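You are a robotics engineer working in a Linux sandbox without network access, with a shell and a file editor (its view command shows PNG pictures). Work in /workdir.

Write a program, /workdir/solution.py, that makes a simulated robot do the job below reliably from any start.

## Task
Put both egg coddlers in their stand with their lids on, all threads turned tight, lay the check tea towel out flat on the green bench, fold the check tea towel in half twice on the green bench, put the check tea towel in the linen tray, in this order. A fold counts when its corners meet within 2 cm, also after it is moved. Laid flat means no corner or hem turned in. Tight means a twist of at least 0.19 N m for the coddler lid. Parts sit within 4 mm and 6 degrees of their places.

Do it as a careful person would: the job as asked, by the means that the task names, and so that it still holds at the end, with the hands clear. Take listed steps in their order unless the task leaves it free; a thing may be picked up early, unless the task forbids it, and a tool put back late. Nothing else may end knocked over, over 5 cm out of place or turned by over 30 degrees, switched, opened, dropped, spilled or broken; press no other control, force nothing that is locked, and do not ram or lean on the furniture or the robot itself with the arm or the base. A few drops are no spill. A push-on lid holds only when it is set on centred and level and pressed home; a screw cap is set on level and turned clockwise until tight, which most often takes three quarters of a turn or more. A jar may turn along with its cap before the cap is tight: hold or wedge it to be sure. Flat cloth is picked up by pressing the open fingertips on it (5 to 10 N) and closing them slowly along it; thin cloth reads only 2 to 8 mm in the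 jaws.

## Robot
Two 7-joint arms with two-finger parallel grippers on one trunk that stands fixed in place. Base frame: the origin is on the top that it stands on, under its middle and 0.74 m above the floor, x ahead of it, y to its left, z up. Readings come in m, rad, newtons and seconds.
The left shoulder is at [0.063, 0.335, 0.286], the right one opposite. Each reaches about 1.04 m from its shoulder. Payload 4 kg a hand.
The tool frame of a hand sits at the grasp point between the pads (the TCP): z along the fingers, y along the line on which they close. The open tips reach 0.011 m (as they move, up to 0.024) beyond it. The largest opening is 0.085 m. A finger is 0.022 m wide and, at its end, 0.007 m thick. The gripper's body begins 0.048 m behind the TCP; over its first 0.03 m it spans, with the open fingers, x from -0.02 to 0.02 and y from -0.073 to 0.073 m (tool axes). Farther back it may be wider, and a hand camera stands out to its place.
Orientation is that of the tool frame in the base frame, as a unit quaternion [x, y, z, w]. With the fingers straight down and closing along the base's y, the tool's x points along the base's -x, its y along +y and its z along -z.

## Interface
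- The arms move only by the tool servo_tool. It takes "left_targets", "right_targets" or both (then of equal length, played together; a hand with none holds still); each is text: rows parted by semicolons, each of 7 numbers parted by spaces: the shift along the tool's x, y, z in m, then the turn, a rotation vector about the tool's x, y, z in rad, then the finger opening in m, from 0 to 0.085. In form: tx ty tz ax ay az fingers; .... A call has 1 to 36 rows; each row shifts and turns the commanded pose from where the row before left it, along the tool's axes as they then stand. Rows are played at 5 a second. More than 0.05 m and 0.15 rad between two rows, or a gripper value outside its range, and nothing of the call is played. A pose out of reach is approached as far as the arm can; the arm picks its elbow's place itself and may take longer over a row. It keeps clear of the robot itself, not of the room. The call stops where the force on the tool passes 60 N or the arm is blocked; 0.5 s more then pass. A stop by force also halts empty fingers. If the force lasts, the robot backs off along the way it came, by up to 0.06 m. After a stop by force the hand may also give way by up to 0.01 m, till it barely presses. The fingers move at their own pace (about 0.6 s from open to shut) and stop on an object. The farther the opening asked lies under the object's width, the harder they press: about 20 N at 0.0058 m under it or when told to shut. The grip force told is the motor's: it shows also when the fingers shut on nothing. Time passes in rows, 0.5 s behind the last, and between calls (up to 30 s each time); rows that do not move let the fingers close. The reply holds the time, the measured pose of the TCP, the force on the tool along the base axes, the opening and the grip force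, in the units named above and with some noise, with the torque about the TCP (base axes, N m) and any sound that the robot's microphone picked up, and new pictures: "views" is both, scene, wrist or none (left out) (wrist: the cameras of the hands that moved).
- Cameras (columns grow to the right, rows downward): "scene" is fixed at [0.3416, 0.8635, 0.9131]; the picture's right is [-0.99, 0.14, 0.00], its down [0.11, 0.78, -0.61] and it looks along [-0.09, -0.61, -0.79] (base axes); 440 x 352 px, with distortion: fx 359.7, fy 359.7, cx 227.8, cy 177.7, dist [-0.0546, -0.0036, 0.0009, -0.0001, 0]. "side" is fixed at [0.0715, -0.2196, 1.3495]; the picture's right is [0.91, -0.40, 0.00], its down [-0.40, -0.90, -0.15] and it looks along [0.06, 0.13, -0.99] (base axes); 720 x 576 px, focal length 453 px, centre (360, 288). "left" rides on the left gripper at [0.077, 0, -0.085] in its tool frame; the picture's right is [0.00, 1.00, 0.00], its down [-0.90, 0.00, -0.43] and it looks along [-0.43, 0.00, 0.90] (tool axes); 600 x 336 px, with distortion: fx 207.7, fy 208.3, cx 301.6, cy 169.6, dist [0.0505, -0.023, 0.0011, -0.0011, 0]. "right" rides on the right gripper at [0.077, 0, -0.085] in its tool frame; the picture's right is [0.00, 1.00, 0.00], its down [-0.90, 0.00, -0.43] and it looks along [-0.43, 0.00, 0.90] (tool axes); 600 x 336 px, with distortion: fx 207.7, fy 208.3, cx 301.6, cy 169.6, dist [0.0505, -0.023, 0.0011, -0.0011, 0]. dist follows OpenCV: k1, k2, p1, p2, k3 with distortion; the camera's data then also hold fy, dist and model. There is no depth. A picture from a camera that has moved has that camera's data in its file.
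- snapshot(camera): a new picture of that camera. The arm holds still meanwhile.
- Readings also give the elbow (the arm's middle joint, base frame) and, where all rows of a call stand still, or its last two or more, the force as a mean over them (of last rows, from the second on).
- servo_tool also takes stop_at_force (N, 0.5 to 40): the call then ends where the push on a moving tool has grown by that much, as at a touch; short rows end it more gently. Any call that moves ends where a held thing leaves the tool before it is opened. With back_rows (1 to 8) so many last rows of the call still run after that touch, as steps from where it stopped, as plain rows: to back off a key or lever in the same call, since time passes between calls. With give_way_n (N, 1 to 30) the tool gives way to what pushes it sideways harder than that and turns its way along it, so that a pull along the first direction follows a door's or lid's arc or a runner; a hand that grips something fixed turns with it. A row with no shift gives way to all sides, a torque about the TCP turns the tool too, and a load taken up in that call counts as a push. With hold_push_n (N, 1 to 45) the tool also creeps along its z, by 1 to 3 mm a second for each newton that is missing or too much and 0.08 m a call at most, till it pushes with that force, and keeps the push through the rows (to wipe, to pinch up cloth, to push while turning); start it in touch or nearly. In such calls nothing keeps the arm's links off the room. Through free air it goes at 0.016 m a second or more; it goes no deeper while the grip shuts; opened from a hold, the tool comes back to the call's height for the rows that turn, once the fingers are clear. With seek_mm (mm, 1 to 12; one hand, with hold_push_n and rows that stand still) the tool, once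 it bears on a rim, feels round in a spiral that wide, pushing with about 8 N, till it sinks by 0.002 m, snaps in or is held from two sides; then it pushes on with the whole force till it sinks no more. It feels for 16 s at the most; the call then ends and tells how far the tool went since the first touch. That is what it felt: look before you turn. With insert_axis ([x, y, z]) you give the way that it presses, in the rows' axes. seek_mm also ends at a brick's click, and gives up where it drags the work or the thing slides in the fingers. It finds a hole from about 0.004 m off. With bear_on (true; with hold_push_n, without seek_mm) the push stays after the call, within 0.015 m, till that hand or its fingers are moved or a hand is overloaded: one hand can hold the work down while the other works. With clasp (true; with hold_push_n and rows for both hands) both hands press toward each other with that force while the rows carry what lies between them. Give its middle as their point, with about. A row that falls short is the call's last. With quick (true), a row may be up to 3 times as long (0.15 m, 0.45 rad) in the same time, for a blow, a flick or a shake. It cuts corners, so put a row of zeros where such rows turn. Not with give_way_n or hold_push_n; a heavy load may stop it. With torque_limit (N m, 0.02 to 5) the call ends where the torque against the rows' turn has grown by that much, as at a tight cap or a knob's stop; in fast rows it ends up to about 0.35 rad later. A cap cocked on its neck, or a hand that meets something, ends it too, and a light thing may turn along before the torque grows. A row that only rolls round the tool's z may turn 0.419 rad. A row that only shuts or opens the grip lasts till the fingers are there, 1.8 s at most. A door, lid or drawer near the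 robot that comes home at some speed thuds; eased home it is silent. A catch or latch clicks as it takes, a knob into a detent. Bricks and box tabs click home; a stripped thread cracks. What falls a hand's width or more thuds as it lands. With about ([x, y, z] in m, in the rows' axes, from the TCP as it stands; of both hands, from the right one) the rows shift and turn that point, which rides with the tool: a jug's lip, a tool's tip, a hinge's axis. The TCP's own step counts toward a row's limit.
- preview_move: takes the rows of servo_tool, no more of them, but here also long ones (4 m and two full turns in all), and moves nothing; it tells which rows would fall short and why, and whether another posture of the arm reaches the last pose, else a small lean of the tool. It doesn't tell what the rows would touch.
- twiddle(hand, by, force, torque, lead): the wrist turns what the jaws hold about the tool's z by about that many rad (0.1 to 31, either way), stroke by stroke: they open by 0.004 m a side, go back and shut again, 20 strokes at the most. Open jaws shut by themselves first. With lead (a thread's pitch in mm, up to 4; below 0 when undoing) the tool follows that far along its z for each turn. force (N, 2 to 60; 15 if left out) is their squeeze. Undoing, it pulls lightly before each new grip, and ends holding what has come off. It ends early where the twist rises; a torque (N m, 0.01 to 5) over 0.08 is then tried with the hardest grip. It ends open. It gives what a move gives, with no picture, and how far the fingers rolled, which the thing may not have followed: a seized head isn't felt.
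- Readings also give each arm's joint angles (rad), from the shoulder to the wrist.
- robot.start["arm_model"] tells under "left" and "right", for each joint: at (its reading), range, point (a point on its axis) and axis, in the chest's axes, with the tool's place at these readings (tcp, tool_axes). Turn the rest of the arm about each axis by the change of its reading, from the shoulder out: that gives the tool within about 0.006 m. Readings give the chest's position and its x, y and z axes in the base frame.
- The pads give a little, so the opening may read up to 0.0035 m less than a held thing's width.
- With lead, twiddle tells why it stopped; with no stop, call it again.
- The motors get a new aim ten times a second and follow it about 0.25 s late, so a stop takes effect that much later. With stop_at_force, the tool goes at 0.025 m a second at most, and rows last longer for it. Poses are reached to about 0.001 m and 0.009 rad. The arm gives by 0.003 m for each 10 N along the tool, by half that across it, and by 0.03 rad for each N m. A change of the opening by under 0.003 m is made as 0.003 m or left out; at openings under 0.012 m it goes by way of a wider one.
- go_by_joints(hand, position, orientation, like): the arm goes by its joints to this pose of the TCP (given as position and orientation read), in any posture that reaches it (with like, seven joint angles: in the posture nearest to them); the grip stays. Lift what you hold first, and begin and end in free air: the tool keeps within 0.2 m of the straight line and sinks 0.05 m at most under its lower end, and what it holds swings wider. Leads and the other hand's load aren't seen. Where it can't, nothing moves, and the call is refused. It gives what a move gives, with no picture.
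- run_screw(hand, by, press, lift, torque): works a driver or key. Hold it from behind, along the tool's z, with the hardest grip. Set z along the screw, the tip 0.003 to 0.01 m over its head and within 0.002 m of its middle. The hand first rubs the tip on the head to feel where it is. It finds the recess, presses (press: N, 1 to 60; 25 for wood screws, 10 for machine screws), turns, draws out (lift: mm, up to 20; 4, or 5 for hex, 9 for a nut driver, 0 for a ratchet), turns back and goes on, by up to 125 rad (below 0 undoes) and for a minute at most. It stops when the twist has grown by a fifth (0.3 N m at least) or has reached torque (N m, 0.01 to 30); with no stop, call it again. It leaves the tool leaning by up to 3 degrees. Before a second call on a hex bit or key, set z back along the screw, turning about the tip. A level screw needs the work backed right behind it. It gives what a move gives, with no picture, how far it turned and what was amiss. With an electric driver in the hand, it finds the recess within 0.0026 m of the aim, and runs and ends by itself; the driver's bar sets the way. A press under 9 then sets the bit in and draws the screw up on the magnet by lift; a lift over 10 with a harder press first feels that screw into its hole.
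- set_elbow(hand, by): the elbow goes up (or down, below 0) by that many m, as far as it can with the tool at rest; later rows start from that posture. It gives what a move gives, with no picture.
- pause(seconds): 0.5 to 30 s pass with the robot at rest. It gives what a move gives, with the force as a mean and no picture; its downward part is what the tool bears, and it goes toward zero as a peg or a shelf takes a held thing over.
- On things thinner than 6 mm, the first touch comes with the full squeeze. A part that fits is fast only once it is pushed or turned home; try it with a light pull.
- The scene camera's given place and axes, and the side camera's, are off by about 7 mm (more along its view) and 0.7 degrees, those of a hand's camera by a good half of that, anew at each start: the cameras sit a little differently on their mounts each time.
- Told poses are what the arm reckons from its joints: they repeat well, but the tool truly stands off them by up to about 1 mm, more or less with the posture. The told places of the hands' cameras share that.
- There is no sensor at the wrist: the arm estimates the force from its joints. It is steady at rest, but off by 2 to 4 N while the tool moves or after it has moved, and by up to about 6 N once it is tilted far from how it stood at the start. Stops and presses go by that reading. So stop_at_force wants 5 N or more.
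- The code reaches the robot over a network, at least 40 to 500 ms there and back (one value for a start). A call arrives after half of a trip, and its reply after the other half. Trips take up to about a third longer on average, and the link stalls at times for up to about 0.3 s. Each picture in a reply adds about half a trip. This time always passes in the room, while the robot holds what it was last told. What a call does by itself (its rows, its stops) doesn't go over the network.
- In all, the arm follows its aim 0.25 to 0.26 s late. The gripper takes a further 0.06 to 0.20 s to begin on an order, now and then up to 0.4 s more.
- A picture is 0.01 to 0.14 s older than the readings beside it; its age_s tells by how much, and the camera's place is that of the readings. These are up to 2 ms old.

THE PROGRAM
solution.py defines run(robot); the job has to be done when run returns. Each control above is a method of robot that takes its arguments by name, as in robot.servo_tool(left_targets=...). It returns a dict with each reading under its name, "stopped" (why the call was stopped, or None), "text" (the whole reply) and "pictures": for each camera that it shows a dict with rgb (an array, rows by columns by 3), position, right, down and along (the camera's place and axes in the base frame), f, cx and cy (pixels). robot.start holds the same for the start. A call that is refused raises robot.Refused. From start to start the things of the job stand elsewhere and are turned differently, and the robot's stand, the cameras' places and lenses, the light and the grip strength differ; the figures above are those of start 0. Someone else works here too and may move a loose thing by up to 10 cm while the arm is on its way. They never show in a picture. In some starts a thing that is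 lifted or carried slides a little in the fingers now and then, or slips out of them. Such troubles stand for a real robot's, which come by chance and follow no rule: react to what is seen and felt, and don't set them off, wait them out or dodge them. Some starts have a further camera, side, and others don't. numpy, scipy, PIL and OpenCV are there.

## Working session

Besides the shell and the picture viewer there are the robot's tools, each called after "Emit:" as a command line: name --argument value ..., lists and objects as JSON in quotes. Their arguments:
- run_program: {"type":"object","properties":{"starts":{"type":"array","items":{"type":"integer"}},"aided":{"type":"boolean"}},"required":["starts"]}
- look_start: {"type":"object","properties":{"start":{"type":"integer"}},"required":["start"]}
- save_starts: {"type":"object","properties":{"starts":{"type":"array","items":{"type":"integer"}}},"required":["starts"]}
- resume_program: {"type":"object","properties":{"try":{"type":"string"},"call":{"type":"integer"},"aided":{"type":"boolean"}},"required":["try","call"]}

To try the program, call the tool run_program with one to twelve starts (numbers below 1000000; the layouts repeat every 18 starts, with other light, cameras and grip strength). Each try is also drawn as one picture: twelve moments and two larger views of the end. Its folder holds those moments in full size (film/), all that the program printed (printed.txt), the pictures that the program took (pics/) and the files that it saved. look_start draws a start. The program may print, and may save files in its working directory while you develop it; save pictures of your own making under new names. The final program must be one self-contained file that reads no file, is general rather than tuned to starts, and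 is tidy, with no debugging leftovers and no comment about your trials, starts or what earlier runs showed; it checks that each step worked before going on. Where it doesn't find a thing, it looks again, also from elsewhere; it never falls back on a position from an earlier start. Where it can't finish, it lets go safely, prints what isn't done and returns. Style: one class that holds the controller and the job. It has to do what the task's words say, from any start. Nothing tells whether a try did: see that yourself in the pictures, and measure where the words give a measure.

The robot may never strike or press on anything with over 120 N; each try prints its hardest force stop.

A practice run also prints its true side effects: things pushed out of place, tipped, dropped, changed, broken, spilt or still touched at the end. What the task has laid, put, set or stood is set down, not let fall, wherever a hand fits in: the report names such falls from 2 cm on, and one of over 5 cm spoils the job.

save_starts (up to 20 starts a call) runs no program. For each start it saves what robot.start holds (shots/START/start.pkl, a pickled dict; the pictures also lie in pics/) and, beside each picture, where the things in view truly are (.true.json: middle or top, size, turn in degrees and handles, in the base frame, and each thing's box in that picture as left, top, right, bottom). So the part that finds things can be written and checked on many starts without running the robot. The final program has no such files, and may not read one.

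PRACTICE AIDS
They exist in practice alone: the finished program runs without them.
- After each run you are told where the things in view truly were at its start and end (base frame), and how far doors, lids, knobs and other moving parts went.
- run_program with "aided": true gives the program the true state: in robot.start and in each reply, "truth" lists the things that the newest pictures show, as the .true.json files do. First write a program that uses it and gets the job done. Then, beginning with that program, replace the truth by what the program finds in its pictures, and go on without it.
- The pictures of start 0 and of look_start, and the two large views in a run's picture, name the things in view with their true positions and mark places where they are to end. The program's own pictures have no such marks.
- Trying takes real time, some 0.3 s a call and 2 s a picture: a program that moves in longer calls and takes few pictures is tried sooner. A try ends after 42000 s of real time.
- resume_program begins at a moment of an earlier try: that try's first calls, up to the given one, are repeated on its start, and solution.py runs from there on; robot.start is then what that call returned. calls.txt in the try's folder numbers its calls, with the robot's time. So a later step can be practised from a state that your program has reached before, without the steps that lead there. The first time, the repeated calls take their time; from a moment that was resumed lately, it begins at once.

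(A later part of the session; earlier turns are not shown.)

```bash
cd /workdir && cat src/30_coddlers.py src/40_seeing.py
```

```text
    # ------------------------------------------------------------------ the coddlers

    @staticmethod
    def cylinders(thing):
        """Upright cylinders that cover a thing."""
        at, kind = thing["at"], thing["kind"]
        if kind == "stand":
            return [(*(at + side * WELL * heading(thing["yaw"])), 0.038, 0.02) for side in (-1, 0, 1)]
        if kind == "tray":
            along, across = heading(thing["yaw"]), heading(thing["yaw"] + np.pi / 2)
            return [(*(at + a * along + b * across), 0.05, 0.03)
                    for a in np.linspace(-0.095, 0.095, 5) for b in np.linspace(-0.065, 0.065, 4)]
        z = thing["z"]
        return [(*at, radius, z + top) for radius, top in BULK[kind]]

    @staticmethod
    def grips(kind, at, z, tilt):
        """Poses all round in which the pads meet a jar's belly or a lid's knob."""
        yaw = np.linspace(-np.pi, np.pi, 24, endpoint=False)
        width, tips = GRIPS[kind]
        pad = tip_reach(width) - 0.009
        height = z + tips + 0.009 * np.cos(tilt) + 0.011 * abs(np.sin(tilt))
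        poses = stance(at, height, yaw, tilt)
        poses[:, :3] -= pad * tool_axes(poses)[..., 2]
        return poses

    def plan_carry(self, thing, to, z, onto=()):
        """The route to a grip on a thing that also lets the hand set it down at to, on height z."""
        kind, skip = thing["kind"], (thing, *onto)
        for tilt in (0, -0.3, 0.35, -0.45, 0.5, -0.6, 0.65, 0.8):
            takes, puts = self.grips(kind, thing["at"], thing["z"], tilt), self.grips(kind, to, z, tilt)
            there = self.routes("left", self.pose("left"), takes, 0.17)
            room = self.slack("left", there, GRIPS[kind][0] + 0.028, (thing,))
            room -= 0.002 * abs(there[:, -1, 3] - there[:, 0, 3]) * (room > 0.02)
            for best in np.argsort(-room)[:4]:
                if room[best] > 0.004:
                    angles = self.follow("left", there[best:best + 1])[0][0, -1]
                    onward = self.routes("left", there[best, -1], puts, 0.17)
                    if self.slack("left", onward, GRIPS[kind][0] + 0.012, skip, angles).max() > 0.004:
                        return there[best]
        return None

    def take(self, thing, plan, centred=False):
        """Grip a thing after a look at it from close above. plan() gives the route to the grip."""
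        width = GRIPS[thing["kind"]][0]
        path, expected = self.planned("left", plan), thing["at"]
        if path is None:
            raise RuntimeError(f"no grip on the {thing['kind']} is in reach")
        grip = path[-1].copy()
        self.go("left", np.vstack([path[:-5], raised(grip, 0.07)]), grip=OPEN)
        self.locate(dict(thing) if centred else thing, self.look("left"))
        grip[:2] += thing["at"] - expected
        self.go("left", raised(grip, 0.035), grip=width + 0.026)
        if self.move("left", grip, step=0.015, stop_at_force=14):
            raise RuntimeError(f"the hand met something beside the {thing['kind']}")
        self.shut_on(thing)
        self.taken = thing, grip

    def holds(self, thing):
        return abs(self.gap("left") - GRIPS[thing["kind"]][0]) < 0.004

    def shut_on(self, thing):
        for _ in range(3):
            self.fingers("left", 0)
            if self.holds(thing):
                return
            self.note("gap off")
        raise RuntimeError(f"the grip on the {thing['kind']} failed")

    def bear(self, way, **options):
        """Move with a thing in the hand, which has to stay there."""
        stopped = self.move("left", way, **options)
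        if not self.holds(self.taken[0]):
            raise RuntimeError(f"the {self.taken[0]['kind']} slipped out of the fingers")
        return stopped

    def low_route(self, puts, onto, short, extra):
        """A path to one of these poses on which the held thing keeps just clear of what is under it."""
        thing, here = self.taken[0], self.pose("left")
        stops = puts - stance(short * heading(puts[:, 3]))
        arcs = self.routes("left", here, stops, 0)[:, 2:-5]
        bulge = np.sin(np.linspace(0, np.pi, arcs.shape[1]))[:, None] * (arcs[..., :2] - self.base["left"])
        arcs = np.vstack([arcs + size * stance(bulge) for size in (0, -0.2, 0.2, 0.4)])
        ends = np.tile(puts, (4, 1))
        ends[:, 3] = arcs[:, -1, 3]
        paths = np.concatenate([arcs, blend(arcs[:, -1], ends, 3)], 1)
        ground = np.array([c for one in self.things if one is not thing for c in self.cylinders(one)]
                          + [(*place, 0.01, 0.06) for place in self.cloth[::5]])
        middles = paths[..., :2] + 0.017 * tool_axes(paths)[..., :2, 2]
        under = np.where(norm(middles[..., None, :] - ground[:, :2]) < ground[:, 2] + 0.04, ground[:, 3] + 0.013, 0.008)
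        ramps = norm(middles[:, None] - middles[:, :, None])
        foot = (under.max(-1)[:, None] - np.maximum(ramps - 0.015, 0)).max(-1) + extra
        paths[..., 2] = foot + self.grips(thing["kind"], (0, 0), 0, here[4])[0, 2]
        paths = np.concatenate([paths, blend(paths[:, -1], ends, 3)], 1)
        room = self.slack("left", paths, GRIPS[thing["kind"]][0] + 0.014, (thing, onto))
        room = np.minimum(room, self.inside_bench(paths).min(1))
        effort = foot.mean(1) + 0.002 * abs(paths[:, -1, 3] - paths[:, 0, 3])
        best = np.argmax(np.where(room > 0, np.minimum(room, 0.02) - effort, -1))
        return paths[best] if room[best] > 0 else None

    def carry(self, place, z, onto=None):
        """Bring the held thing above place(), on top of onto. Returns the pose that sets it down."""
        thing, expected = self.taken[0], place()
        puts = self.grips(thing["kind"], expected, z, self.pose("left")[4])
        options = ((short, extra) for extra in (0, 0.03, 0.07) for short in ((0.06, 0) if onto else (0,)))
        path = next((path for path in (self.low_route(puts, onto, *option) for option in options)
                     if path is not None), None)
        if path is None:
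            raise RuntimeError(f"there is no way to carry the {thing['kind']}")
        self.bear(path[:-6], step=0.02)
        shift = np.zeros(6)
        if onto:
            here = self.pose("left")
            level = self.grips(thing["kind"], (0, 0), 0, here[4])[0, 2]
            self.locate(onto, self.look("left"), dict(thing, at=here[:2], z=here[2] - level))
            shift[:2] = place() - expected
        self.bear(path[-6:-3] + shift, step=0.02)
        return path[-1] + shift

    def set_down(self, pose):
        """Lower the held thing till it stands at this pose. Where it meets a rim, feel round for the way in."""
        along, across = heading(pose[3]), heading(pose[3] + np.pi / 2)
        for ahead, aside in FEEL:
            there = pose + stance(ahead * along + aside * across)
            self.bear([at_height(self.pose("left"), pose[2] + 0.018), raised(there, 0.018)], step=0.02)
            self.bear(raised(there, -0.012), step=0.004, stop_at_force=6)
            if self.pose("left")[2] - pose[2] > 0.003:
                self.note("rim %.4f" % (self.pose("left")[2] - pose[2]))
                self.roll("left", [0] * 5, 0, hold_push_n=9)
            high = self.pose("left")[2] - pose[2]
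            self.note("set down %.4f" % high)
            if high < -0.009:
                break
            if high < 0.003:
                return
        raise RuntimeError(f"the {self.taken[0]['kind']} does not go into its place")

    def let_go(self):
        self.fingers("left", min(self.gap("left") + 0.014, OPEN))
        self.taken = None
        self.move("left", raised(self.pose("left"), 0.06))

    def screwing_room(self, thing, at):
        """Room for the upright hand to turn either way on a coddler at this place."""
        middle = self.grips("coddler", at, 0, 0)[0]
        middle[3] = bearing(at - self.base["left"])
        sweeps = blend(middle, middle + stance((0, 0), 0, (SWEEP / 2, -SWEEP / 2)), 12)
        return self.slack("left", sweeps, 0.05, (thing,), self.elbow_up("left", middle)).min()

    def work_place(self, jar):
        """Where a lid can be screwed on this jar: where it stands, or else the nearest free place."""
        places = np.vstack([jar["at"], grid(0.0, 0.6, -0.1, 0.8, 0.02).reshape(-1, 2)])
        others = np.array([c for thing in self.things if thing is not jar for c in self.cylinders(thing)])
        free = np.min([(norm(places[:, None] - others[:, :2]) - others[:, 2]).min(1), self.inside_bench(places),
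                       norm(places[:, None] - self.cloth).min(1), norm(places - self.base["left"]) - 0.23], axis=0)
        free[0] += 0.03
        fit = (free > 0.07) & (norm(places - self.base["left"]) < 0.55)
        for place in sorted(places[fit], key=lambda place: norm(place - jar["at"]))[:20]:
            if self.screwing_room(jar, place) > 0.005:
                return place
        raise RuntimeError("there is no free place to screw a lid on")

    def make_room_to_screw(self, jar):
        place = self.work_place(jar)
        if norm(place - jar["at"]) > 0:
            self.take(jar, lambda: self.plan_carry(jar, place, 0))
            self.set_down(self.carry(lambda: place, 0))
            jar.update(at=place, z=0.0)
            self.let_go()

    def put_lid_on(self, jar, lid):
        """Set a lid on the jar's collar. The two count as one coddler from then on."""
        self.take(lid, lambda: self.plan_carry(lid, jar["at"], LID_RESTS, (jar,)))
        self.set_down(self.carry(lambda: jar["at"], LID_RESTS, jar))
        self.things = [thing for thing in self.things if thing is not lid]
        jar["kind"] = "coddler"
        self.let_go()

    def regrip(self, coddler, turns):
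        """Let go of the knob and grip it again after each of these turns. Crossed grips centre it."""
        grip = self.grips("coddler", self.pose("left")[:2], 0.004, 0)[0]
        for turn in turns:
            grip[3] = self.pose("left")[3]
            self.fingers("left", 0.05)
            self.move("left", grip)
            steps = int(abs(turn) / 0.38) + 1
            self.roll("left", [-turn / steps] * steps, 0.05)
            self.shut_on(coddler)
        coddler["at"] = self.pose("left")[:2]

    def screw_stroke(self, sweep, push):
        """Turn the lid under a push that keeps the jar from turning. Returns the hand's last height."""
        self.roll("left", [0] * 5, 0, hold_push_n=push)
        stopped = self.roll("left", [0.3] * round(sweep / 0.3), 0, hold_push_n=push)
        self.note("turned")
        height = self.pose("left")[2]
        self.roll("left", [0] * 4, 0, hold_push_n=4)
        return np.nan if stopped else height

    def screw_lid(self, coddler):
        """Turn the lid till it is down on its seat and a further stroke takes it no deeper."""
        def plan():
            pose = self.grips("coddler", coddler["at"], 0.006, 0)[0]
            pose[3] = outward + SWEEP / 2 - np.pi / 2
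            return self.pick_route("left", pose[None], 0.16, 0.05, (coddler,))

        outward = bearing(coddler["at"] - self.base["left"])
        self.take(coddler, plan, centred=True)
        self.taken = None
        self.regrip(coddler, [np.pi / 2])
        self.screw_stroke(SWEEP, 20)
        heights = [1.0]
        for sweep in [SWEEP] + [SWEEP / 2] * 6:
            back = sweep - SWEEP / 2 - wrap(self.pose("left")[3] - outward)
            self.regrip(coddler, [back - np.pi / 2, np.pi / 2])
            heights.append(self.screw_stroke(sweep, 43))
            if heights[-1] < SEATED and np.nanmin(heights[:-1]) - heights[-1] < 0.0004:
                self.regrip(coddler, [np.pi / 2, np.pi / 2])
                self.note("centred")
                self.let_go()
                return
        raise RuntimeError("a lid does not go tight")

    def put_in_stand(self, coddler):
        stand = self.find("stand")[0]
        free = [index for index, well in enumerate(self.wells())
                if all(norm(one["at"] - well) > 0.02 for one in self.find("coddler"))]
        index = min(free, key=lambda index: norm(self.wells()[index] - self.base["left"]))
        self.take(coddler, lambda: self.plan_carry(coddler, self.wells()[index], WELL_FLOOR), centred=True)
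        self.set_down(self.carry(lambda: self.wells()[index], WELL_FLOOR, stand))
        coddler.update(at=self.wells()[index], z=WELL_FLOOR)
        self.settled = [stand] + [one for one in self.find("coddler") if one["z"] > 0]
        self.let_go()

    def coddler_step(self):
        """Do the next thing that the coddlers need. Returns False if there is nothing left to do."""
        loose = [one for one in self.find("coddler") if one["z"] == 0]
        if loose:
            self.make_room_to_screw(loose[0])
            self.screw_lid(loose[0])
            self.put_in_stand(loose[0])
        elif self.find("jar"):
            jar = max(self.find("jar"), key=lambda thing: norm(thing["at"] - self.base["left"]))
            self.make_room_to_screw(jar)
            self.put_lid_on(jar, min(self.find("lid"), key=lambda thing: norm(thing["at"] - jar["at"])))
        else:
            return False
        return True

    def put_back(self):
        """After a mishap: set what is in the hand back where it came from, and get clear."""
        if self.taken and self.holds(self.taken[0]):
            here, grip = self.pose("left"), self.taken[1]
            if norm(here[:2] - grip[:2]) > 0.01:
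                path = self.low_route(grip[None], None, 0, 0)
                self.move("left", self.routes("left", here, grip, 0.2)[:-1] if path is None else path[:-1], step=0.02)
            self.move("left", raised(grip, -0.012), step=0.004, stop_at_force=6)
        self.taken = None
        self.fingers("left", min(self.gap("left") + 0.014, OPEN))
        here = self.pose("left")
        self.move("left", at_height(here, max(here[2], 0.17)))

    def do_coddlers(self):
        for _ in range(10):
            try:
                self.survey()
                while self.coddler_step():
                    pass
                return
            except RuntimeError as trouble:
                print(f"Trying again: {trouble}.")
                self.put_back()
        raise RuntimeError("the coddlers keep going wrong")

    # ------------------------------------------------------------------ seeing the towel

    def map_towel(self, pictures, z=0.002):
        """Map where the towel lies, and how red it is there."""
        places = grid(0.0, self.bench["front"], -0.7, 0.7, FINE)
        views = np.array([self.from_above(picture, places, z, "pale", "warm") for picture in pictures])
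        ranges = np.array([norm(places - picture["position"][:2]) for picture in pictures]) - views[:, 0]
        seen, pale, warm = np.take_along_axis(views * views[:, :1], ranges.argmin(0)[None, None], 0)[0]
        red = (warm > 0.3) & (pale > 0.6 * warm)
        cloth = ndimage.binary_closing((pale > 0.085) & ((warm < 0.5 * pale + 0.17) | red), iterations=2)
        solid = ndimage.binary_opening(cloth & (self.inside_bench(places) > 0.003), np.ones((7, 7)))
        solid = ndimage.binary_dilation(largest(solid, (pale > 0.12) & (warm > 0.04)), iterations=6, mask=cloth)
        self.towel = dict(origin=places[0, 0], cloth=np.float32(ndimage.binary_fill_holes(solid)),
                          warm=np.float32(warm), seen=np.float32(seen))
        self.cloth = places[::4, ::4][self.towel["cloth"][::4, ::4] > 0]

    def towel_at(self, layer, places):
        cells = np.moveaxis(places - self.towel["origin"], -1, 0) / FINE
        return ndimage.map_coordinates(self.towel[layer], cells, order=1)

    def extent(self, places, direction, most=0.05):
        """How far the cloth goes on from these places."""
        line = places[..., None, :] + np.arange(0, most, 0.001)[:, None] * direction[..., None, :]
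        return 0.001 * np.cumprod(self.towel_at("cloth", line) > 0.5, -1).sum(-1)

    def dots(self):
        """The red crossings of the pattern."""
        warm = self.towel["warm"]
        xx, xy, yy = (ndimage.gaussian_filter(warm, 1.8, order) for order in ((2, 0), (1, 1), (0, 2)))
        peak = (-(xx + yy) / 2 - np.hypot((xx - yy) / 2, xy)) * self.towel["cloth"]
        cells = np.argwhere((peak == ndimage.maximum_filter(peak, 9)) & (peak > max(0.3 * peak.max(), 0.004)))
        cells = [cell - 1 + summit(peak[cell[0] - 1:cell[0] + 2, cell[1] - 1:cell[1] + 2])[0]
                 for cell in cells if cell.min() > 0]
        return self.towel["origin"] + FINE * np.reshape(cells, (-1, 2))

    def rim(self):
        """Points 4 mm apart round the towel, with the cloth on their left."""
        contours = cv2.findContours(np.uint8(self.towel["cloth"]), cv2.RETR_EXTERNAL, cv2.CHAIN_APPROX_NONE)[0]
        rim = self.towel["origin"] + FINE * max(contours, key=cv2.contourArea)[:, 0, ::-1]
        rim = ndimage.gaussian_filter1d(rim, 1, axis=0, mode="wrap")
        along = np.cumsum(norm(rim - np.roll(rim, 1, 0)))
        return np.stack([np.interp(np.arange(0, along[-1], 0.004), along, line, period=along[-1]) for line in rim.T], -1)

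    def hems(self):
        """Nearly straight pieces of the rim that run along the pattern: their points, and which ends are corners."""
        xx, xy, yy = (ndimage.gaussian_filter(self.towel["warm"], 1.5, order) for order in ((2, 0), (1, 1), (0, 2)))
        inner = ndimage.binary_erosion(self.towel["cloth"], iterations=4)
        self.towel["weave"] = ndimage.gaussian_filter(inner * (xx - yy + 2j * xy) ** 2, 7)
        rim = self.rim()
        count, onward = len(rim), unit(np.roll(rim, -3, 0) - np.roll(rim, 3, 0))
        weave = np.angle(self.towel_at("weave", rim + 0.012 * leftward(onward)))
        beyond = rim - 0.005 * leftward(onward)
        good = ((abs(wrap(4 * bearing(onward) - weave)) < 0.75) & (self.inside_bench(beyond) > 0.002)
                & (self.towel_at("seen", beyond) > 0.5) & (self.extent(rim + 0.004 * leftward(onward), leftward(onward)) > 0.03))
        steps = np.arange(1, min(count // 2, 125))
        ends = (np.arange(count)[:, None] + steps) % count
        chords = rim[ends] - rim[:, None]
        firm = ndimage.binary_opening(np.tile(good, 3), np.ones(6))[count:-count]
        poor = 0.004 * np.cumsum(~firm[ends], 1)
        fits = (firm[:, None] & firm[ends] & (0.004 * steps < 1.03 * norm(chords) + 0.012) & (poor < 0.3 * norm(chords))
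                & ((unit(chords) * onward[:, None]).sum(-1) > 0.955) & ((unit(chords) * onward[ends]).sum(-1) > 0.955))
        scores, hems = np.where(fits, norm(chords) - 0.5 * poor, 0), []
        while scores.max() > 0.1:
            first, step = np.unravel_index(np.argmax(scores), scores.shape)
            piece = (first + np.arange(step + 2)) % count
            corners = []
            for end, sense in ((piece[0], -1), (piece[-1], 1)):
                side = (end + sense * np.arange(7, 13)) % count
                corners.append(good[side].mean() > 0.6 and sense * (onward[side] @ leftward(onward[end])).mean() > 0.9)
            hems.append((rim[piece], corners))
            scores[np.isin(np.arange(count), piece)] = 0
            scores[np.cumsum(np.isin(ends, piece), 1) > 0] = 0
        return hems

    def outline(self):
        """Corners of the four straight sides that fit the towel, and how far its edge strays from them.

        They run from the near right corner to the far right, the far left and the near left one.
        """
        rim = self.rim()
        turn = wrap(4 * np.radians(cv2.minAreaRect(np.float32(1000 * rim))[2])) / 4
        normals, offsets = [], []
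        for outward in heading(turn + np.pi / 2 * np.arange(-2, 2)):
            along, out = rim @ leftward(outward), rim @ outward
            side = (out > out.max() - 0.03) & (along > along.min() + 0.03) & (along < along.max() - 0.03)
            slope, offset = np.polyfit(along[side], out[side], 1) if side.sum() > 5 else (0, out.max())
            normals.append(outward - slope * leftward(outward))
            offsets.append(offset + FINE / 2)
        normals, offsets = np.array(normals), np.array(offsets)
        corners = np.array([np.linalg.solve(normals[[i, i - 3]], offsets[[i, i - 3]]) for i in range(4)])
        stray = max(abs((rim @ normals.T - offsets).max(1)).max(), norm(rim[:, None] - corners).min(0).max())
        return corners, stray
```

```bash
cd /workdir && cat src/45_cloth.py src/50_towel.py
```

```text
    # ------------------------------------------------------------------ handling cloth with two hands

    def together(self, ways, step=0.03, **options):
        """Move the hands through their poses in step with each other, starting and ending gently."""
        for _ in range(4):
            rows = self.paced(ways, step, ease=True)
            stopped = self.play(rows, **options)
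            if not stopped or "held thing" not in stopped:
                break
            done = np.argmin(sum(norm(path[:, :3] - self.pose(hand)[:3]) for hand, path in rows.items()))
            ways = {hand: path[done:] for hand, path in rows.items()}
        if stopped and not options:
            raise RuntimeError(f"the hands were held up: {stopped}")

    def shared_room(self, paths, gap, skip=(), angles=None):
        """The least room for each pair of paths that the hands follow at the same time."""
        angles = angles or dict.fromkeys(HANDS)
        courses = {hand: self.follow(hand, paths[hand], angles[hand])[0] for hand in HANDS}
        return np.min([self.slack(hand, paths[hand], gap, skip, angles[hand], courses[other])
                       for hand, other in (HANDS, HANDS[::-1])], axis=0)

    def fly_both(self, goals, grip):
        """Take both empty hands through the air to their goals at once. False if no free way is found."""
        for count in (1, 40, 40):
            paths = {hand: self.routes(hand, self.pose(hand), np.tile(goals[hand], (count, 1)), 0.14, True)
                     for hand in HANDS}
            room = self.shared_room(paths, grip)
            best = np.argmax(np.minimum(room, 0.008))
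            if room[best] > 0:
                self.play(self.paced({hand: paths[hand][best] for hand in HANDS}), dict.fromkeys(HANDS, grip))
                return all(norm(self.pose(hand)[:3] - goals[hand][:3]) < 0.012 for hand in HANDS)
        return False

    def travel_both(self, goals, grip):
        """Bring both hands to their goals, if need be by way of a fresh posture."""
        if all(norm(self.pose(hand)[:3] - goals[hand][:3]) < 0.003 for hand in HANDS) and self.grip["left"] == grip:
            return
        for hand in HANDS:
            self.lift_elbow(hand, 0.05)
        if not self.fly_both(goals, grip):
            aside = {hand: self.rest(hand) for hand in HANDS}
            for hand in HANDS:
                aside[hand][3] = np.clip(self.twist(hand, self.pose(hand)), -2, 2)
            if not self.fly_both(aside, grip):
                self.play(self.paced({hand: at_height(self.pose(hand), max(self.pose(hand)[2], 0.2)) for hand in HANDS}))
            for hand in HANDS:
                ready = self.rest(hand)
                ready[3] = np.clip(self.twist(hand, goals[hand]), -2.4, 2.4)
                self.unwind(hand, ready)
            if not self.fly_both(goals, grip):
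                raise RuntimeError("the hands find no free way")

    def lean(self, hand, tips, partner):
        """Poses that put the fingertips at these, leaning as little as it takes to give the wrist room."""
        leans = grid(-0.7, 0.71, -0.7, 0.71, 0.05).reshape(-1, 2)
        poses = np.repeat(tips[:, None], len(leans), 1)
        poses[..., 4:] = leans
        along = tool_axes(poses)[..., 2]
        poses[..., :3] -= TIP * along
        poses[..., 2] += abs(np.sin(leans)) @ (0.011, 0.007)
        wrists = poses[..., :3] - TO_WRIST * along
        out = norm(wrists[..., :2] - self.base[hand])
        lacks = (0.26 - out, np.hypot(out, wrists[..., 2] - SHOULDER) - 0.7, 0.17 - norm(wrists[..., :2]),
                 (0.17 - norm(wrists[..., :2] - partner[:, None])) / 2)
        strains = np.maximum(lacks, 0).sum(0) + norm(leans * (0.08, 0.1)) + 10 * abs(leans[:, 1]) * (tips[:, 2:3] == 0)
        picks = [np.argmin(strains[0])]
        for strain in strains[1:]:
            picks.append(np.argmin(strain + 0.15 * norm(leans - leans[picks[-1]]) ** 2))
        return poses[np.arange(len(poses)), picks]

    def share_of(self, hand, stations, swivel):
        """A hand's path, four poses from station to station, while it is turned by swivel against the pair.

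        A station is (x, y, z, turn, apart) of the middle between the fingertips; at turn 0 the hands are abreast.
        """
        stations = np.c_[stations, np.broadcast_to(swivel, len(stations))]
        states = np.vstack([stations[0], blend(stations[:-1], stations[1:], 4).reshape(-1, 6)])
        aside = np.sign(self.base[hand][1]) * states[:, 4:5] / 2 * leftward(heading(states[:, 3]))
        tips = stance(states[:, :2] + aside, states[:, 2], states[:, 3] + states[:, 5])
        return self.lean(hand, tips, states[:, :2] - aside)

    def plan_pair(self, places, closings, stations, skip=()):
        """Paths that lift two pinches (left, right) to the first station, such that the others can follow."""
        line = places[0] - places[1]
        first = np.r_[places.mean(0), 0, wrap(bearing(line) - np.pi / 2), norm(line)]
        lift = np.array([first, first + (0, 0, 0.06, 0, 0), stations[0]])
        ups, downs = {}, {}
        for hand, closing, flips in zip(HANDS, closings, ([0, 0, 1, 1], [0, 1, 0, 1])):
            swivels = bearing(closing) - first[3] + np.array([0.5, -0.5]) * np.pi
            squared = swivels - wrap(4 * swivels) / 4
            ups[hand] = np.array([self.share_of(hand, lift, (a, a, b)) for a, b in zip(swivels, squared)])[flips]
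            downs[hand] = np.array([self.share_of(hand, stations, b) for b in squared])[flips]
        room, twist = np.inf, 0
        for paths in (ups, downs):
            angles = {hand: np.array([self.elbow_up(hand, path[0]) for path in paths[hand]]) for hand in HANDS}
            room = np.minimum(room, self.shared_room(paths, 0.02, skip, angles))
            twist += sum(abs(self.twist(hand, paths[hand])).max(1) for hand in HANDS)
        best = np.argmax(np.minimum(room, 0.012) - 0.0005 * twist * (room > 0.004))
        self.note("room %s twist %s" % (room, twist))
        return {hand: ups[hand][best] for hand in HANDS} if room[best] > 0 else None

    def pinching(self):
        return all(self.gap(hand) > 0.0012 for hand in HANDS)

    def apart(self):
        """The distance between the fingertips of the two hands."""
        left, right = (self.pose(hand)[:3] + TIP * tool_axes(self.pose(hand))[:, 2] for hand in HANDS)
        return norm(left - right)

    def pinch(self, paths, inwards, layers):
        """Take the cloth at the start of the paths.

        Tips that both stand on the cloth gather its top layer. At an edge of several layers, one tip holds
        the cloth down while the other comes in along the bench and scoops up all of them.
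        """
        width = max(0.042, 0.0125 * layers) if layers > 1 else 0.035
        starts, ends = ({hand: path[0].copy() for hand, path in paths.items()} for _ in range(2))
        for hand, inward in zip(HANDS, inwards if layers > 1 else ()):
            starts[hand][:2] -= inward * width / 2
            starts[hand][5] = ends[hand][5] = 0.001 * layers / width * (leftward(heading(ends[hand][3])) @ inward)
        self.travel_both({hand: raised(pose, 0.055) for hand, pose in starts.items()}, width)
        for hand in HANDS:
            self.lift_elbow(hand, 0.02)
        self.together({hand: raised(pose, 0.001 + 0.001 * (layers > 2)) for hand, pose in starts.items()}, 0.025)
        shares = np.clip(np.arange(-5, 11) / 8, 0, 1)
        self.play({hand: at_height(starts[hand] + np.outer(shares, ends[hand] - starts[hand]), self.pose(hand)[2])
                   for hand in HANDS}, dict.fromkeys(HANDS, width * (1 - shares)), hold_push_n=13)
        self.note("pinched")

    def release(self):
        poses = {hand: np.tile(self.pose(hand), (4, 1)) for hand in HANDS}
        self.play(poses, dict.fromkeys(HANDS, [0.008, 0.014, 0.02, 0.02]))
        self.play(self.paced({hand: raised(self.pose(hand), 0.09) for hand in HANDS}, 0.02))

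    def stretch(self):
        """Move the hands apart till the cloth that hangs between them is taut."""
        more = (LONG - 0.026 - self.apart()) / 2
        if more > 0.004:
            self.together({hand: self.pose(hand) + stance((0, side * more)) for hand, side in zip(HANDS, (1, -1))},
                          0.008, stop_at_force=7)

    def hang(self, paths, inwards=None, layers=1, stretch=False):
        """Pinch the cloth and lift it along the paths. If a hand loses it, it is put back, and this is False."""
        self.pinch(paths, inwards, layers)
        done = 1
        while self.pinching() and done < 9:
            self.together({hand: path[done:done + 4] for hand, path in paths.items()}, 0.03 if done > 1 else 0.02)
            done += 4
        if stretch and self.pinching():
            self.stretch()
        self.misses = 0 if self.pinching() else self.misses + 1
        if self.misses:
            self.together({hand: raised(path[done - 1::-1], 0.004) for hand, path in paths.items()})
            self.release()
        return not self.misses

    def lay(self, stations):
        """Carry the hanging cloth through the stations and let go of it."""
        for hand in HANDS:
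            self.lift_elbow(hand, 0.02)
        self.together({hand: self.share_of(hand, stations, self.pose(hand)[3] - stations[0, 3]) for hand in HANDS})
        self.note("laid")
        self.release()

    def over_edge(self, length, apart, end, y):
        """Stations that let cloth of this length hang, then draw it in over the bench's front edge."""
        front, high = self.bench["front"], length + 0.025
        return np.array([(x, y, z, 0, apart) for x, z in (
            (front - 0.15, high), (front + 0.06, min(high, 0.25)), (front + 0.045, 0.073), (front - 0.02, 0.048),
            (end + 0.03, 0.028), (end, 0.02), (end, 0.005))])

    # ------------------------------------------------------------------ the tray

    def view(self, height=0.43):
        """Pictures from both hands above the work, with the towel mapped from them."""
        middle = np.clip(self.lane, -0.06, 0.06)
        x = 0.31 if height > 0.35 else max(0.31, self.bench["front"] - 0.2)
        self.travel_both({hand: stance((x, middle + side * 0.14), height, 0, 0.17)
                          for hand, side in zip(HANDS, (1, -1))}, 0.042)
        pictures = [self.look(hand) for hand in HANDS]
        for picture in pictures:
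            self.hide(picture, self.settled)
        self.map_towel(pictures)
        return pictures

    def see_tray(self):
        for height in (0.43, 0.3):
            for tray in sorted(self.search("tray", self.view(height), 3), key=lambda tray: -tray["score"]):
                if tray["score"] > 0.15:
                    self.things = self.settled + [tray]
                    return tray
        raise RuntimeError("the tray cannot be found")

    def plan_slide(self, tray, at, turn):
        """The route to a grip on the tray's wall, and the path on which the hand then slides it."""
        states = np.vstack([np.r_[tray["at"], 0], np.r_[(tray["at"] + at) / 2, turn / 2], np.r_[at, turn]])
        states[1, 0] = max(states[1, 0], min(states[:, 0].max(), 0.29))
        states = np.vstack([states[0], blend(states[:-1], states[1:], 4).reshape(-1, 3)])
        yaws = tray["yaw"] + states[:, 2]
        for tilt in (0, -0.25, 0.25, -0.5, 0.5):
            slides = []
            for quarter in range(4):
                out = heading(yaws + quarter * np.pi / 2)
                wall = states[:, :2] + (TRAY[quarter % 2] - 0.0035) * out
                for flip in (-1, 1):
                    slides.append(stance(wall, 0.015 + 0.011 * abs(np.sin(tilt)), bearing(flip * leftward(out)), tilt))
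            slides = np.array(slides)
            slides[..., 3] = np.unwrap(slides[..., 3])
            slides[..., :3] -= TIP * tool_axes(slides)[..., 2]
            there = self.routes("right", self.pose("right"), slides[:, 0], 0.14)
            slides[..., 3] += there[:, -1, 3:4] - slides[:, :1, 3]
            room = self.slack("right", np.hstack([there, slides]), 0.03, (tray,))
            merit = 0.02 + 0.005 * (np.arange(8) // 2 % 2) - 0.006 * abs(self.twist("right", slides)).max(1)
            best = np.argmax(np.minimum(room, 0.012) + (room > 0.005) * merit)
            if room[best] > 0.002:
                return there[best], slides[best]
        return None

    def slide_tray(self, at, yaw, play=0.012):
        """Slide the tray along the bench by its wall, till it is seen to stand at this place."""
        for _ in range(5):
            tray = self.see_tray()
            turn = wrap(2 * (yaw - tray["yaw"])) / 2
            if norm(tray["at"] - at) < play and abs(turn) < 7 * play:
                return tray
            self.park("left")
            plan = self.planned("right", lambda: self.plan_slide(tray, at, turn))
            if plan is None:
                raise RuntimeError("no grip on the tray is in reach")
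            route, slide = plan
            self.go("right", np.vstack([route[:-5], raised(slide[0], 0.035)]), grip=0.03)
            if not self.move("right", slide[0], step=0.012, stop_at_force=12) and self.fingers("right", 0) > 0.003:
                self.note("tray", "right")
                self.together({"right": slide}, 0.02)
            self.fingers("right", 0.022)
            self.move("right", raised(self.pose("right"), 0.07))
        raise RuntimeError("the tray does not go where it should")

    def clear_lane(self):
        """Choose the strip along the front edge on which the towel is spread, and get the tray out of it."""
        front, posts = self.bench["front"], np.array([c for thing in self.settled for c in self.cylinders(thing)])
        lanes = np.arange(-0.25, 0.15, 0.005)
        aside = np.maximum(abs(posts[:, 1] - lanes[:, None]) - LONG / 2, 0)
        clear = (np.hypot(np.maximum(front - 0.02 - SHORT - posts[:, 0], 0), aside) - posts[:, 2]).min(1)
        beside = lanes - LONG / 2 - 0.03 - TRAY[1]
        room = np.minimum(clear, (beside - self.bench["right"] - 0.03) / 2)
        best = np.argmax(np.minimum(room, 0.02) - 0.05 * abs(lanes))
        self.lane = lanes[best]
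        reach = (posts[:, 0] + posts[:, 2] + 0.05)[aside[best] < posts[:, 2] + 0.02]
        self.nearest = np.clip(max(reach, default=0), 0.18, front - 0.02 - SHORT + BITE)
        tray = self.see_tray()
        self.tray_home = self.tray_home or dict(tray)
        if self.points(tray)[:, 1].max() > self.lane - LONG / 2 - 0.025:
            self.slide_tray(np.array([front - 0.15, max(beside[best] - 0.03, min(beside[best], self.bench["right"] + 0.09))]), 0, 0.02)

    # ------------------------------------------------------------------ the towel

    def toward(self, y, width):
        """The middle nearest to y at which something of this width still lies in the lane."""
        play = max(LONG - width, 0) / 2
        return np.clip(y, self.lane - play, self.lane + play)

    def draw_in(self, apart):
        """Stations that lay the towel out behind an edge that is held this far apart."""
        length = (SHORT if apart > SHORT else LONG) - BITE
        end = max(self.bench["front"] - 0.02 - length, self.nearest)
        return self.over_edge(length, apart, end, self.toward(0, max(apart + 0.03, SHORT)))

    def draw_out(self, places, closings):
        """Hang the towel from two places, stretch it and draw it in. False if they are out of reach."""
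        paths = self.plan_pair(places, closings, self.draw_in(norm(places[0] - places[1])))
        if paths and self.hang(paths, stretch=True):
            self.lay(self.draw_in(self.apart() - 0.003))
        return bool(paths)

    def shake_out(self):
        """Draw out a towel that shows no hem by two places far apart, rather on its free far side."""
        depth = ndimage.distance_transform_edt(self.towel["cloth"]) * FINE
        ring = self.towel["origin"] + FINE * np.argwhere(abs(depth - min(0.028, depth.max() / 2)) < FINE)
        ring = ring[np.min([norm(ring - base) for base in self.base.values()], 0) > 0.22]
        ways = heading(self.chance.uniform(-1.2, 1.2, (12, 1)) + np.array([1, -1]) * self.chance.uniform(1, np.pi / 2))
        pairs = ring[np.argmax(ways @ ring.T, -1)] if len(ring) else []
        for places in sorted(pairs, key=lambda pair: -norm(pair[0] - pair[1])):
            line = places[0] - places[1]
            if norm(line) > 0.1 and self.draw_out(places, [leftward(unit(line))] * 2):
                return
        raise RuntimeError("no grip on the towel is in reach")

    def hem_grips(self, hem, corners):
        """Where to pinch a hem near its two ends, and the ways into the cloth there."""
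        places, inwards = [], []
        for piece, corner, sense in zip((hem[9::-1], hem[-10:]), corners, (-1, 1)):
            onward = unit(piece[-2] - piece[0])
            inward = sense * leftward(onward)
            place = piece[-3] + (BITE - 0.001) * inward
            beyond = self.extent(place - 0.01 * inward, onward) - 0.016 if corner else 0
            places.append(place + (beyond - self.misses % 3 * (0.006 if corner else 0.02)) * onward)
            inwards.append(inward)
        return np.array(places), np.array(inwards)

    def turn_about(self, places, inwards):
        """Bring a long hem that faces away to the near side: lay it sideways, change hands and draw it in."""
        front = self.bench["front"]
        apart = min(norm(places[0] - places[1]), front - 0.23)
        for sense, shift in ((1, 0.1), (-1, -0.1), (1, 0.16)):
            stations = np.array([(front - 0.04 - apart / 2, self.lane + shift - sense * back, z, sense * np.pi / 2, apart)
                                 for back, z in ((0.2, 0.3), (0.07, 0.07), (0.02, 0.025), (0, 0.02), (0, 0.005))])
            again = stations[-1, :2] + sense * np.array([(apart / 2, 0), (-apart / 2, 0)])
            sideways = np.array([(0, -sense)] * 2)
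            paths = self.plan_pair(places, inwards, stations)
            if paths and self.plan_pair(again, sideways, self.draw_in(apart)):
                if self.hang(paths):
                    self.lay(stations)
                    self.draw_out(again, sideways)
                return True
        return False

    def lay_by_hem(self, hem, corners):
        """Draw the towel out by a hem. False if that is out of reach.

        A hem that is drawn back over the rest stays turned in, so a whole long one is turned about instead.
        """
        places, inwards = self.hem_grips(hem, corners)
        facing = abs(wrap(bearing(places[0] - places[1]) - np.pi / 2))
        whole = all(corners) and norm(hem[0] - hem[-1]) > SHORT + 0.02
        return (facing < 2 and self.draw_out(places, inwards)
                or whole and self.turn_about(places[::-1], inwards[::-1])
                or facing > 1.1 and self.draw_out(places[::-1], inwards[::-1]))

    def promise(self, candidate):
        """How much drawing the towel out by this hem is likely to help. The near one was held last."""
        hem, corners = candidate
        line = hem[0] - hem[-1]
        facing = abs(wrap(bearing(line) - np.pi / 2))
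        return (norm(line) + 0.02 * sum(corners) + 0.1 * (all(corners) and norm(line) > SHORT + 0.02)
                - 0.12 * (facing < 0.5) + 0.02 * (facing < 2) + self.chance.uniform(0, 0.03 + 0.03 * self.misses))

    def measures(self, wide, deep, play):
        """Whether the towel lies as a clean rectangle of this size along y and x."""
        corners, stray = self.outline()
        sides = norm(corners - np.roll(corners, -1, 0)) - (deep, wide, deep, wide)
        self.note("sides %s stray %.4f" % (sides, stray))
        return stray < 0.014 and abs(sides).max() < play

    def spread_towel(self):
        for _ in range(14):
            self.view()
            if len(self.cloth) == 0:
                raise RuntimeError("the towel cannot be found")
            if self.measures(LONG, SHORT, 0.018):
                return
            hems = sorted((hem for hem in self.hems() if len(hem[0]) > 42), key=self.promise, reverse=True)
            if not any(self.lay_by_hem(*hem) for hem in hems):
                self.shake_out()
        raise RuntimeError("the towel does not come to lie flat")

    def midline(self):
        """Where the line that halves the towel meets its near and its far edge, told by the pattern."""
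        corners = self.outline()[0]
        ends = (corners[[0, 1]] + corners[[3, 2]]) / 2
        along = unit(ends[1] - ends[0])
        ahead, aside = ((self.dots() - ends[0]) @ np.c_[along, leftward(along)]).T
        middle = abs(aside) < 0.018
        if middle.sum() > 2:
            slope = np.polyfit(ahead[middle], aside[middle], 1)[0]
            ends += np.outer((-0.5, 0.5), slope * norm(ends[1] - ends[0]) * leftward(along))
        return ends

    def fold(self, layers):
        """Halve the towel: lift it by its middle line, and draw it in so that one half trails on the other."""
        wide, deep = (LONG, SHORT) if layers == 1 else (SHORT, LONG / 2)
        ends = self.midline()
        along = unit(ends[1] - ends[0])
        inwards = np.array([along, -along])
        y = self.toward(0.1 * (layers - 1), deep)
        for sense in (1, -1) if ends[0, 1] > -0.02 else (-1, 1):
            if layers == 1:
                places, closings = ends + 0.022 * inwards, leftward(inwards)
            else:
                places, closings = ends + BITE * inwards - sense * LEAD * leftward(along), inwards
            stations = self.over_edge(wide / 2, norm(places[1] - places[0]), self.bench["front"] - 0.04 - wide / 2 + (layers - 1) * LEAD, y)
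            if paths := self.plan_pair(places[::-sense], closings[::-sense], stations):
                if self.hang(paths, inwards[::-sense], layers):
                    self.lay(stations)
                self.view(0.28)
                return self.measures(deep, wide / 2, 0.014)
        raise RuntimeError("the towel's middle is out of reach")

    def stow(self):
        """Bring the tray beside the folded towel, and draw the towel in over its rim by the last fold."""
        corners = self.outline()[0]
        tray = self.slide_tray(np.array([self.bench["front"] - 0.15, corners[:, 1].min() - TRAY[1] - 0.03]), 0)
        self.view(0.28)
        corners = self.outline()[0]
        line = corners[3] - corners[0]
        inwards = np.array([-leftward(unit(line))] * 2)
        places = (corners[0] + corners[3]) / 2 + np.outer((0.078, -0.078), unit(line)) + BITE * inwards
        yaw = wrap(2 * tray["yaw"]) / 2 + np.pi / 2
        stations = np.array([(*(tray["at"] + aside * heading(yaw)), z, yaw, 0.156) for aside, z in (
            (0.15, 0.14), (0.1, 0.113), (0.05, 0.068), (0, 0.043), (-0.035, 0.023), (-0.047, 0.014))])
        paths = self.plan_pair(places, inwards, stations, (tray,))
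        if paths is None:
            raise RuntimeError("the folded towel is out of reach")
        if self.hang(paths, inwards, 4):
            self.lay(stations)
        self.view(0.28)

    def do_towel(self):
        self.clear_lane()
        self.spread_towel()
        self.fold(1)
        self.fold(2)
        self.stow()
        self.slide_tray(self.tray_home["at"], self.tray_home["yaw"])
```

```bash
cd /workdir && cat build.sh dev/devbase.py dev/y1.py dev/y2.py dev/v1.py dev/x3.py; ls runs | tail -30
```

```text
#!/bin/bash
# build.sh [dev files...] : concatenates src/*.py (and dev overrides) into solution.py
cd /workdir; cat src/*.py "$@" > solution.py

# ======================= DEV =======================
import builtins, pickle, traceback
np.set_printoptions(precision=4, suppress=True, linewidth=200)
_log=open('log.txt','w')
def log(*a): builtins.print(*a,file=_log,flush=True)
def print(*a): log('PRINT',*a); builtins.print(*[str(x)[:90] for x in a])
class DevJob(Job):
    def __init__(s,robot):
        s.truth=robot.start.get('truth'); s.npic=0; s.ncall=0
        Job.__init__(s,robot)
        s.layout=None
    def call(s,control,**a):
        r=Job.call(s,control,**a); s.ncall+=1
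        if r.get('truth'):
            names={t['name'] for t in r['truth']}
            s.truth=r['truth']+[t for t in (s.truth or []) if t['name'] not in names]
        if r.get('stopped'): log('  [%d] stopped:'%s.ncall,r['stopped'][:110])
        return r
    def true(s,name): return [t for t in s.truth or [] if t['name']==name]
    def look(s,hand,tag=''):
        p=Job.look(s,hand); s.npic+=1
        q={k:v for k,v in p.items() if k in('rgb','position','right','down','along','f','fy','cx','cy','dist','hand','gap','angles','gaps')}
        q['truth']=s.truth; q['tag']=tag; q['pose']=s.pose(hand); q['call']=s.ncall
        pickle.dump(q,open('look%03d.pkl'%s.npic,'wb')); return p
    def note(s,tag,hand='left'):
        r=s.now; p=s.pose(hand); extra=''
        if s.truth and s.true('egg coddler'):
            a,b=[min(s.true(n),key=lambda t:norm(np.array(t['centre'][:2])-p[:2])) for n in('egg coddler','coddler lid')]
            extra='jar %s %s lid %s tilt %s rel %d'%(a['centre'],a.get('tilt'),b['centre'],b.get('tilt'),(a['yaw']-b['yaw'])%360)
        log('[%d] %.0fs'%(s.ncall,r['time_s']),tag,p,'gap',r[hand+'_finger_gap'],r[hand+'_grip_force'],'F',r[hand+'_wrist_force'],'Mz',r[hand+'_moment'][2],extra)
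    def errors(s,things):
        out=[]
        for t in things:
            n={'jar':'egg coddler','coddler':'egg coddler','lid':'coddler lid','stand':'coddler stand','tray':'dry tray'}[t['kind']]
            c=[np.array((u.get('centre') or u['top'])[:2]) for u in s.true(n)]
            if c: out.append('%s %s (%.2f)'%(t['kind'],np.round(1000*min((t['at']-x for x in c),key=norm),1),t.get('score',0)))
        return ' '.join(out)
    def locate(s,thing,picture,*a):
        try: Job.locate(s,thing,picture,*a)
        finally: log('  [%d] locate pic %d'%(s.ncall,s.npic),s.errors([dict(thing,score=s.fit(dict(thing),[picture]))]))
    def sort_out(s,pictures):
        Job.sort_out(s,pictures); log('[%d] survey'%s.ncall,s.bench,s.errors(s.things))
    def calibrate(s,pictures):
        Job.calibrate(s,pictures); log('calibrated',len(pictures),s.mount[pictures[0]['hand']]*1000)
    def main(s): pass
def run(robot):
    job=Experiment(robot)
    try: job.main()
    except Exception: log(traceback.format_exc()); builtins.print('FAILED',traceback.format_exc()[-200:])
class Towel(DevJob):
    LIMIT=99
    def know(s):
        K={'egg coddler':'jar','coddler lid':'lid','coddler stand':'stand','dry tray':'tray'}
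        s.things=[dict(kind=K[t['name']],at=np.array((t.get('centre') or t['top'])[:2]),z=0.0,yaw=np.radians(t['yaw']+90)) for t in s.truth if t['name'] in K]
        s.settled=[t for t in s.things if t['kind']!='tray']
    def state(s):
        t=s.true('check tea towel')
        if not t: return ''
        t=t[0]; c=np.array(t['own_corners'])
        return '%s open %s top %s'%(str(np.round(1000*c).astype(int).tolist()).replace(', ',','),t.get('lies_open'),t.get('top_z'))
    def scene(s,tag):
        r=s.call('snapshot',camera='scene'); s.nsc=getattr(s,'nsc',0)+1
        cv2.imwrite('sc%02d_%s.png'%(s.nsc,tag),r['pictures']['scene']['rgb'][:,:,::-1])
    def note(s,tag,hand='left'):
        if not s.towel: return DevJob.note(s,tag,hand)
        if tag[:4] in('room','side'): return log('  ',tag)
        log('[%d] %.0fs'%(s.ncall,s.now['time_s']),tag,*['%s %.4f F%s'%(s.pose(h).round(3),s.gap(h),np.round(s.now[h+'_wrist_force'])) for h in HANDS])
    def view(s,height=0.43):
        p=Job.view(s,height); log('[%d] %.0fs VIEW pics %d'%(s.ncall,s.now['time_s'],s.npic),s.state())
        pickle.dump(dict(bench=s.bench,mount=s.mount,settled=s.settled,lane=s.lane),open('state.pkl','wb')); return p
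    def hems(s):
        h=Job.hems(s); log('   hems',[(int(100*norm(r[0]-r[-1])+2),int(c[0]),int(c[1])) for r,c in h])
        s.rounds=getattr(s,'rounds',0)+1
        if s.rounds>s.LIMIT: raise SystemError('limit')
        return h
    def lay_by_hem(s,row,c): log('  ACT hem',int(100*norm(row[0]-row[-1])+2),'c%d'%sum(c),row[0],row[-1]); return Job.lay_by_hem(s,row,c)
    def shake_out(s): log('  ACT shake'); Job.shake_out(s)
    def turn_about(s,*a): log('  ACT turn'); return Job.turn_about(s,*a)
    def fold(s,n): log('  ACT fold',n); r=Job.fold(s,n); log('  folded',r); return r
    def stow(s): log('  ACT stow'); Job.stow(s)
    def lay(s,p): s.note('hang'); s.scene('hang'); return Job.lay(s,p)
    def unwind(s,h,p): log('   unwind',h); Job.unwind(s,h,p)
    def see_tray(s):
        t=Job.see_tray(s); u=s.true('dry tray'); log('   tray',t['at'],np.degrees(wrap(2*t['yaw'])/2).round(1),s.errors([t]),u and (u[0]['yaw']+180)%180-90); return t
    def clear_lane(s): s.measure_bench(s.overview); Job.clear_lane(s); log('lane',s.lane,s.nearest,s.bench)
class Experiment(Towel):
    LIMIT=9
    final=False
    def draw_out(s,*a):
        s.final=True; r=Job.draw_out(s,*a); s.final=False; return r
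    def release(s):
        if s.variant and s.final and s.pinching() and s.apart()>0.36:
            sh=np.clip(np.arange(-3,8)/6,0,1); log('   iron')
            s.play({h:s.pose(h)+stance(np.outer(sh,(-0.0165,0))) for h in HANDS},dict.fromkeys(HANDS,0.035*sh),hold_push_n=9); s.note('ironed')
            s.play(s.paced({h:raised(s.pose(h),0.09) for h in HANDS},0.02))
        else: Job.release(s)
    def main(s):
        s.variant=int(s.now['left_position'][0]*1e4)%2==0; log('iron' if s.variant else 'plain')
        s.know(); s.get_ready(); s.do_towel()
"""sheet of the views of a run: python3 dev/v1.py RUN start..."""
exec(open('/workdir/dev/t7.py').read().split("if __name__")[0])
import re
def views(d):
    st=pickle.load(open(f'/workdir/runs/{d}/state.pkl','rb')); n=int(d.split('start')[1]); j=job(n); j.bench=st['bench']; j.mount=st['mount']; j.settled=st['settled']; j.lane=st['lane']
    txt=open(f'/workdir/runs/{d}/log.txt').read(); out=[]
    parts=re.split(r'VIEW pics (\d+)',txt)
    for k,rest in zip(parts[1::2],parts[2::2]):
        acts=re.findall(r'ACT (\w+ ?\d*)',rest); o=re.search(r'open (\S+)',rest)
        out.append((int(k),'+'.join(a.replace(' ','') for a in acts),o and o.group(1),'sides' in rest or 'ACT stow' in rest or 'ACT stow' in txt[:txt.index('VIEW pics '+k)]))
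    def load(k):
        pics=[j.develop(pickle.load(open(f'/workdir/runs/{d}/look%03d.pkl'%i,'rb'))) for i in (k-1,k)]
        for p in pics: j.hide(p,j.settled)
        j.map_towel(pics); return pics
    return j,out,load
def show(j,pics,box=None,cell=0.0027,marks=True):
    box=box or (j.bench['front']-.47,j.bench['front']+.01,j.lane-.27,j.lane+.27)
    P=grid(*box,cell); ims=[];D=[]
    for l in pics:
        px=j.project(l,np.dstack([P,np.full(P.shape[:2],0.002)])); ims.append(sample(l['rgb'],px)); D.append(norm(P-l['position'][:2])-(sample(l['seen'],px)>0.99))
    im=np.take_along_axis(np.array(ims),np.argmin(D,0)[None,...,None],0)[0].copy(); U=lambda p:tuple(map(int,((p[:2]-P[0,0])/cell)[::-1].round()))
    if not marks: return im
    m=np.uint8(j.towel_at('cloth',P)>0.5); cv2.drawContours(im,cv2.findContours(m,0,1)[0],-1,(0,90,0),1)
    for row,cs in j.hems():
        cv2.polylines(im,[np.int32([U(d) for d in row])],False,(0,0,255),2); cv2.putText(im,'%d'%(100*norm(row[0]-row[-1])+2),U(row[len(row)//2]),0,0.45,(0,0,0),1)
        for d,k in zip(row[[0,-1]],cs):
            if k: cv2.circle(im,U(d),5,(255,255,0),1)
    return im
if __name__=='__main__':
    ims=[];lab=[]
    for n in sys.argv[2:]:
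        j,out,load=views(f'{sys.argv[1]}_start{n}')
        for k,a,o,use in out:
            if use: ims.append(show(j,load(k))); lab.append(f'{n} p{k} {o} {a}'[:24])
    sheet(ims,8,labels=lab)
class Experiment(DevJob):
    def main(s):
        s.get_ready(); s.do_coddlers()
011_start67
011_start69
012_start72
012_start73
012_start76
012_start80
012_start81
012_start82
012_start87
012_start90
013_start87
014_start87
015_start87
016_start87
017_start87
018_start87
019_start87
020_start87
021_start18
021_start20
021_start22
021_start23
021_start24
021_start26
021_start28
021_start31
021_start32
021_start34
021_start45
021_start51
```

```bash
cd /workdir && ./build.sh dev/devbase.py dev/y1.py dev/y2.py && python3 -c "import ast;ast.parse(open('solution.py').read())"
```

```text
(no output)
```

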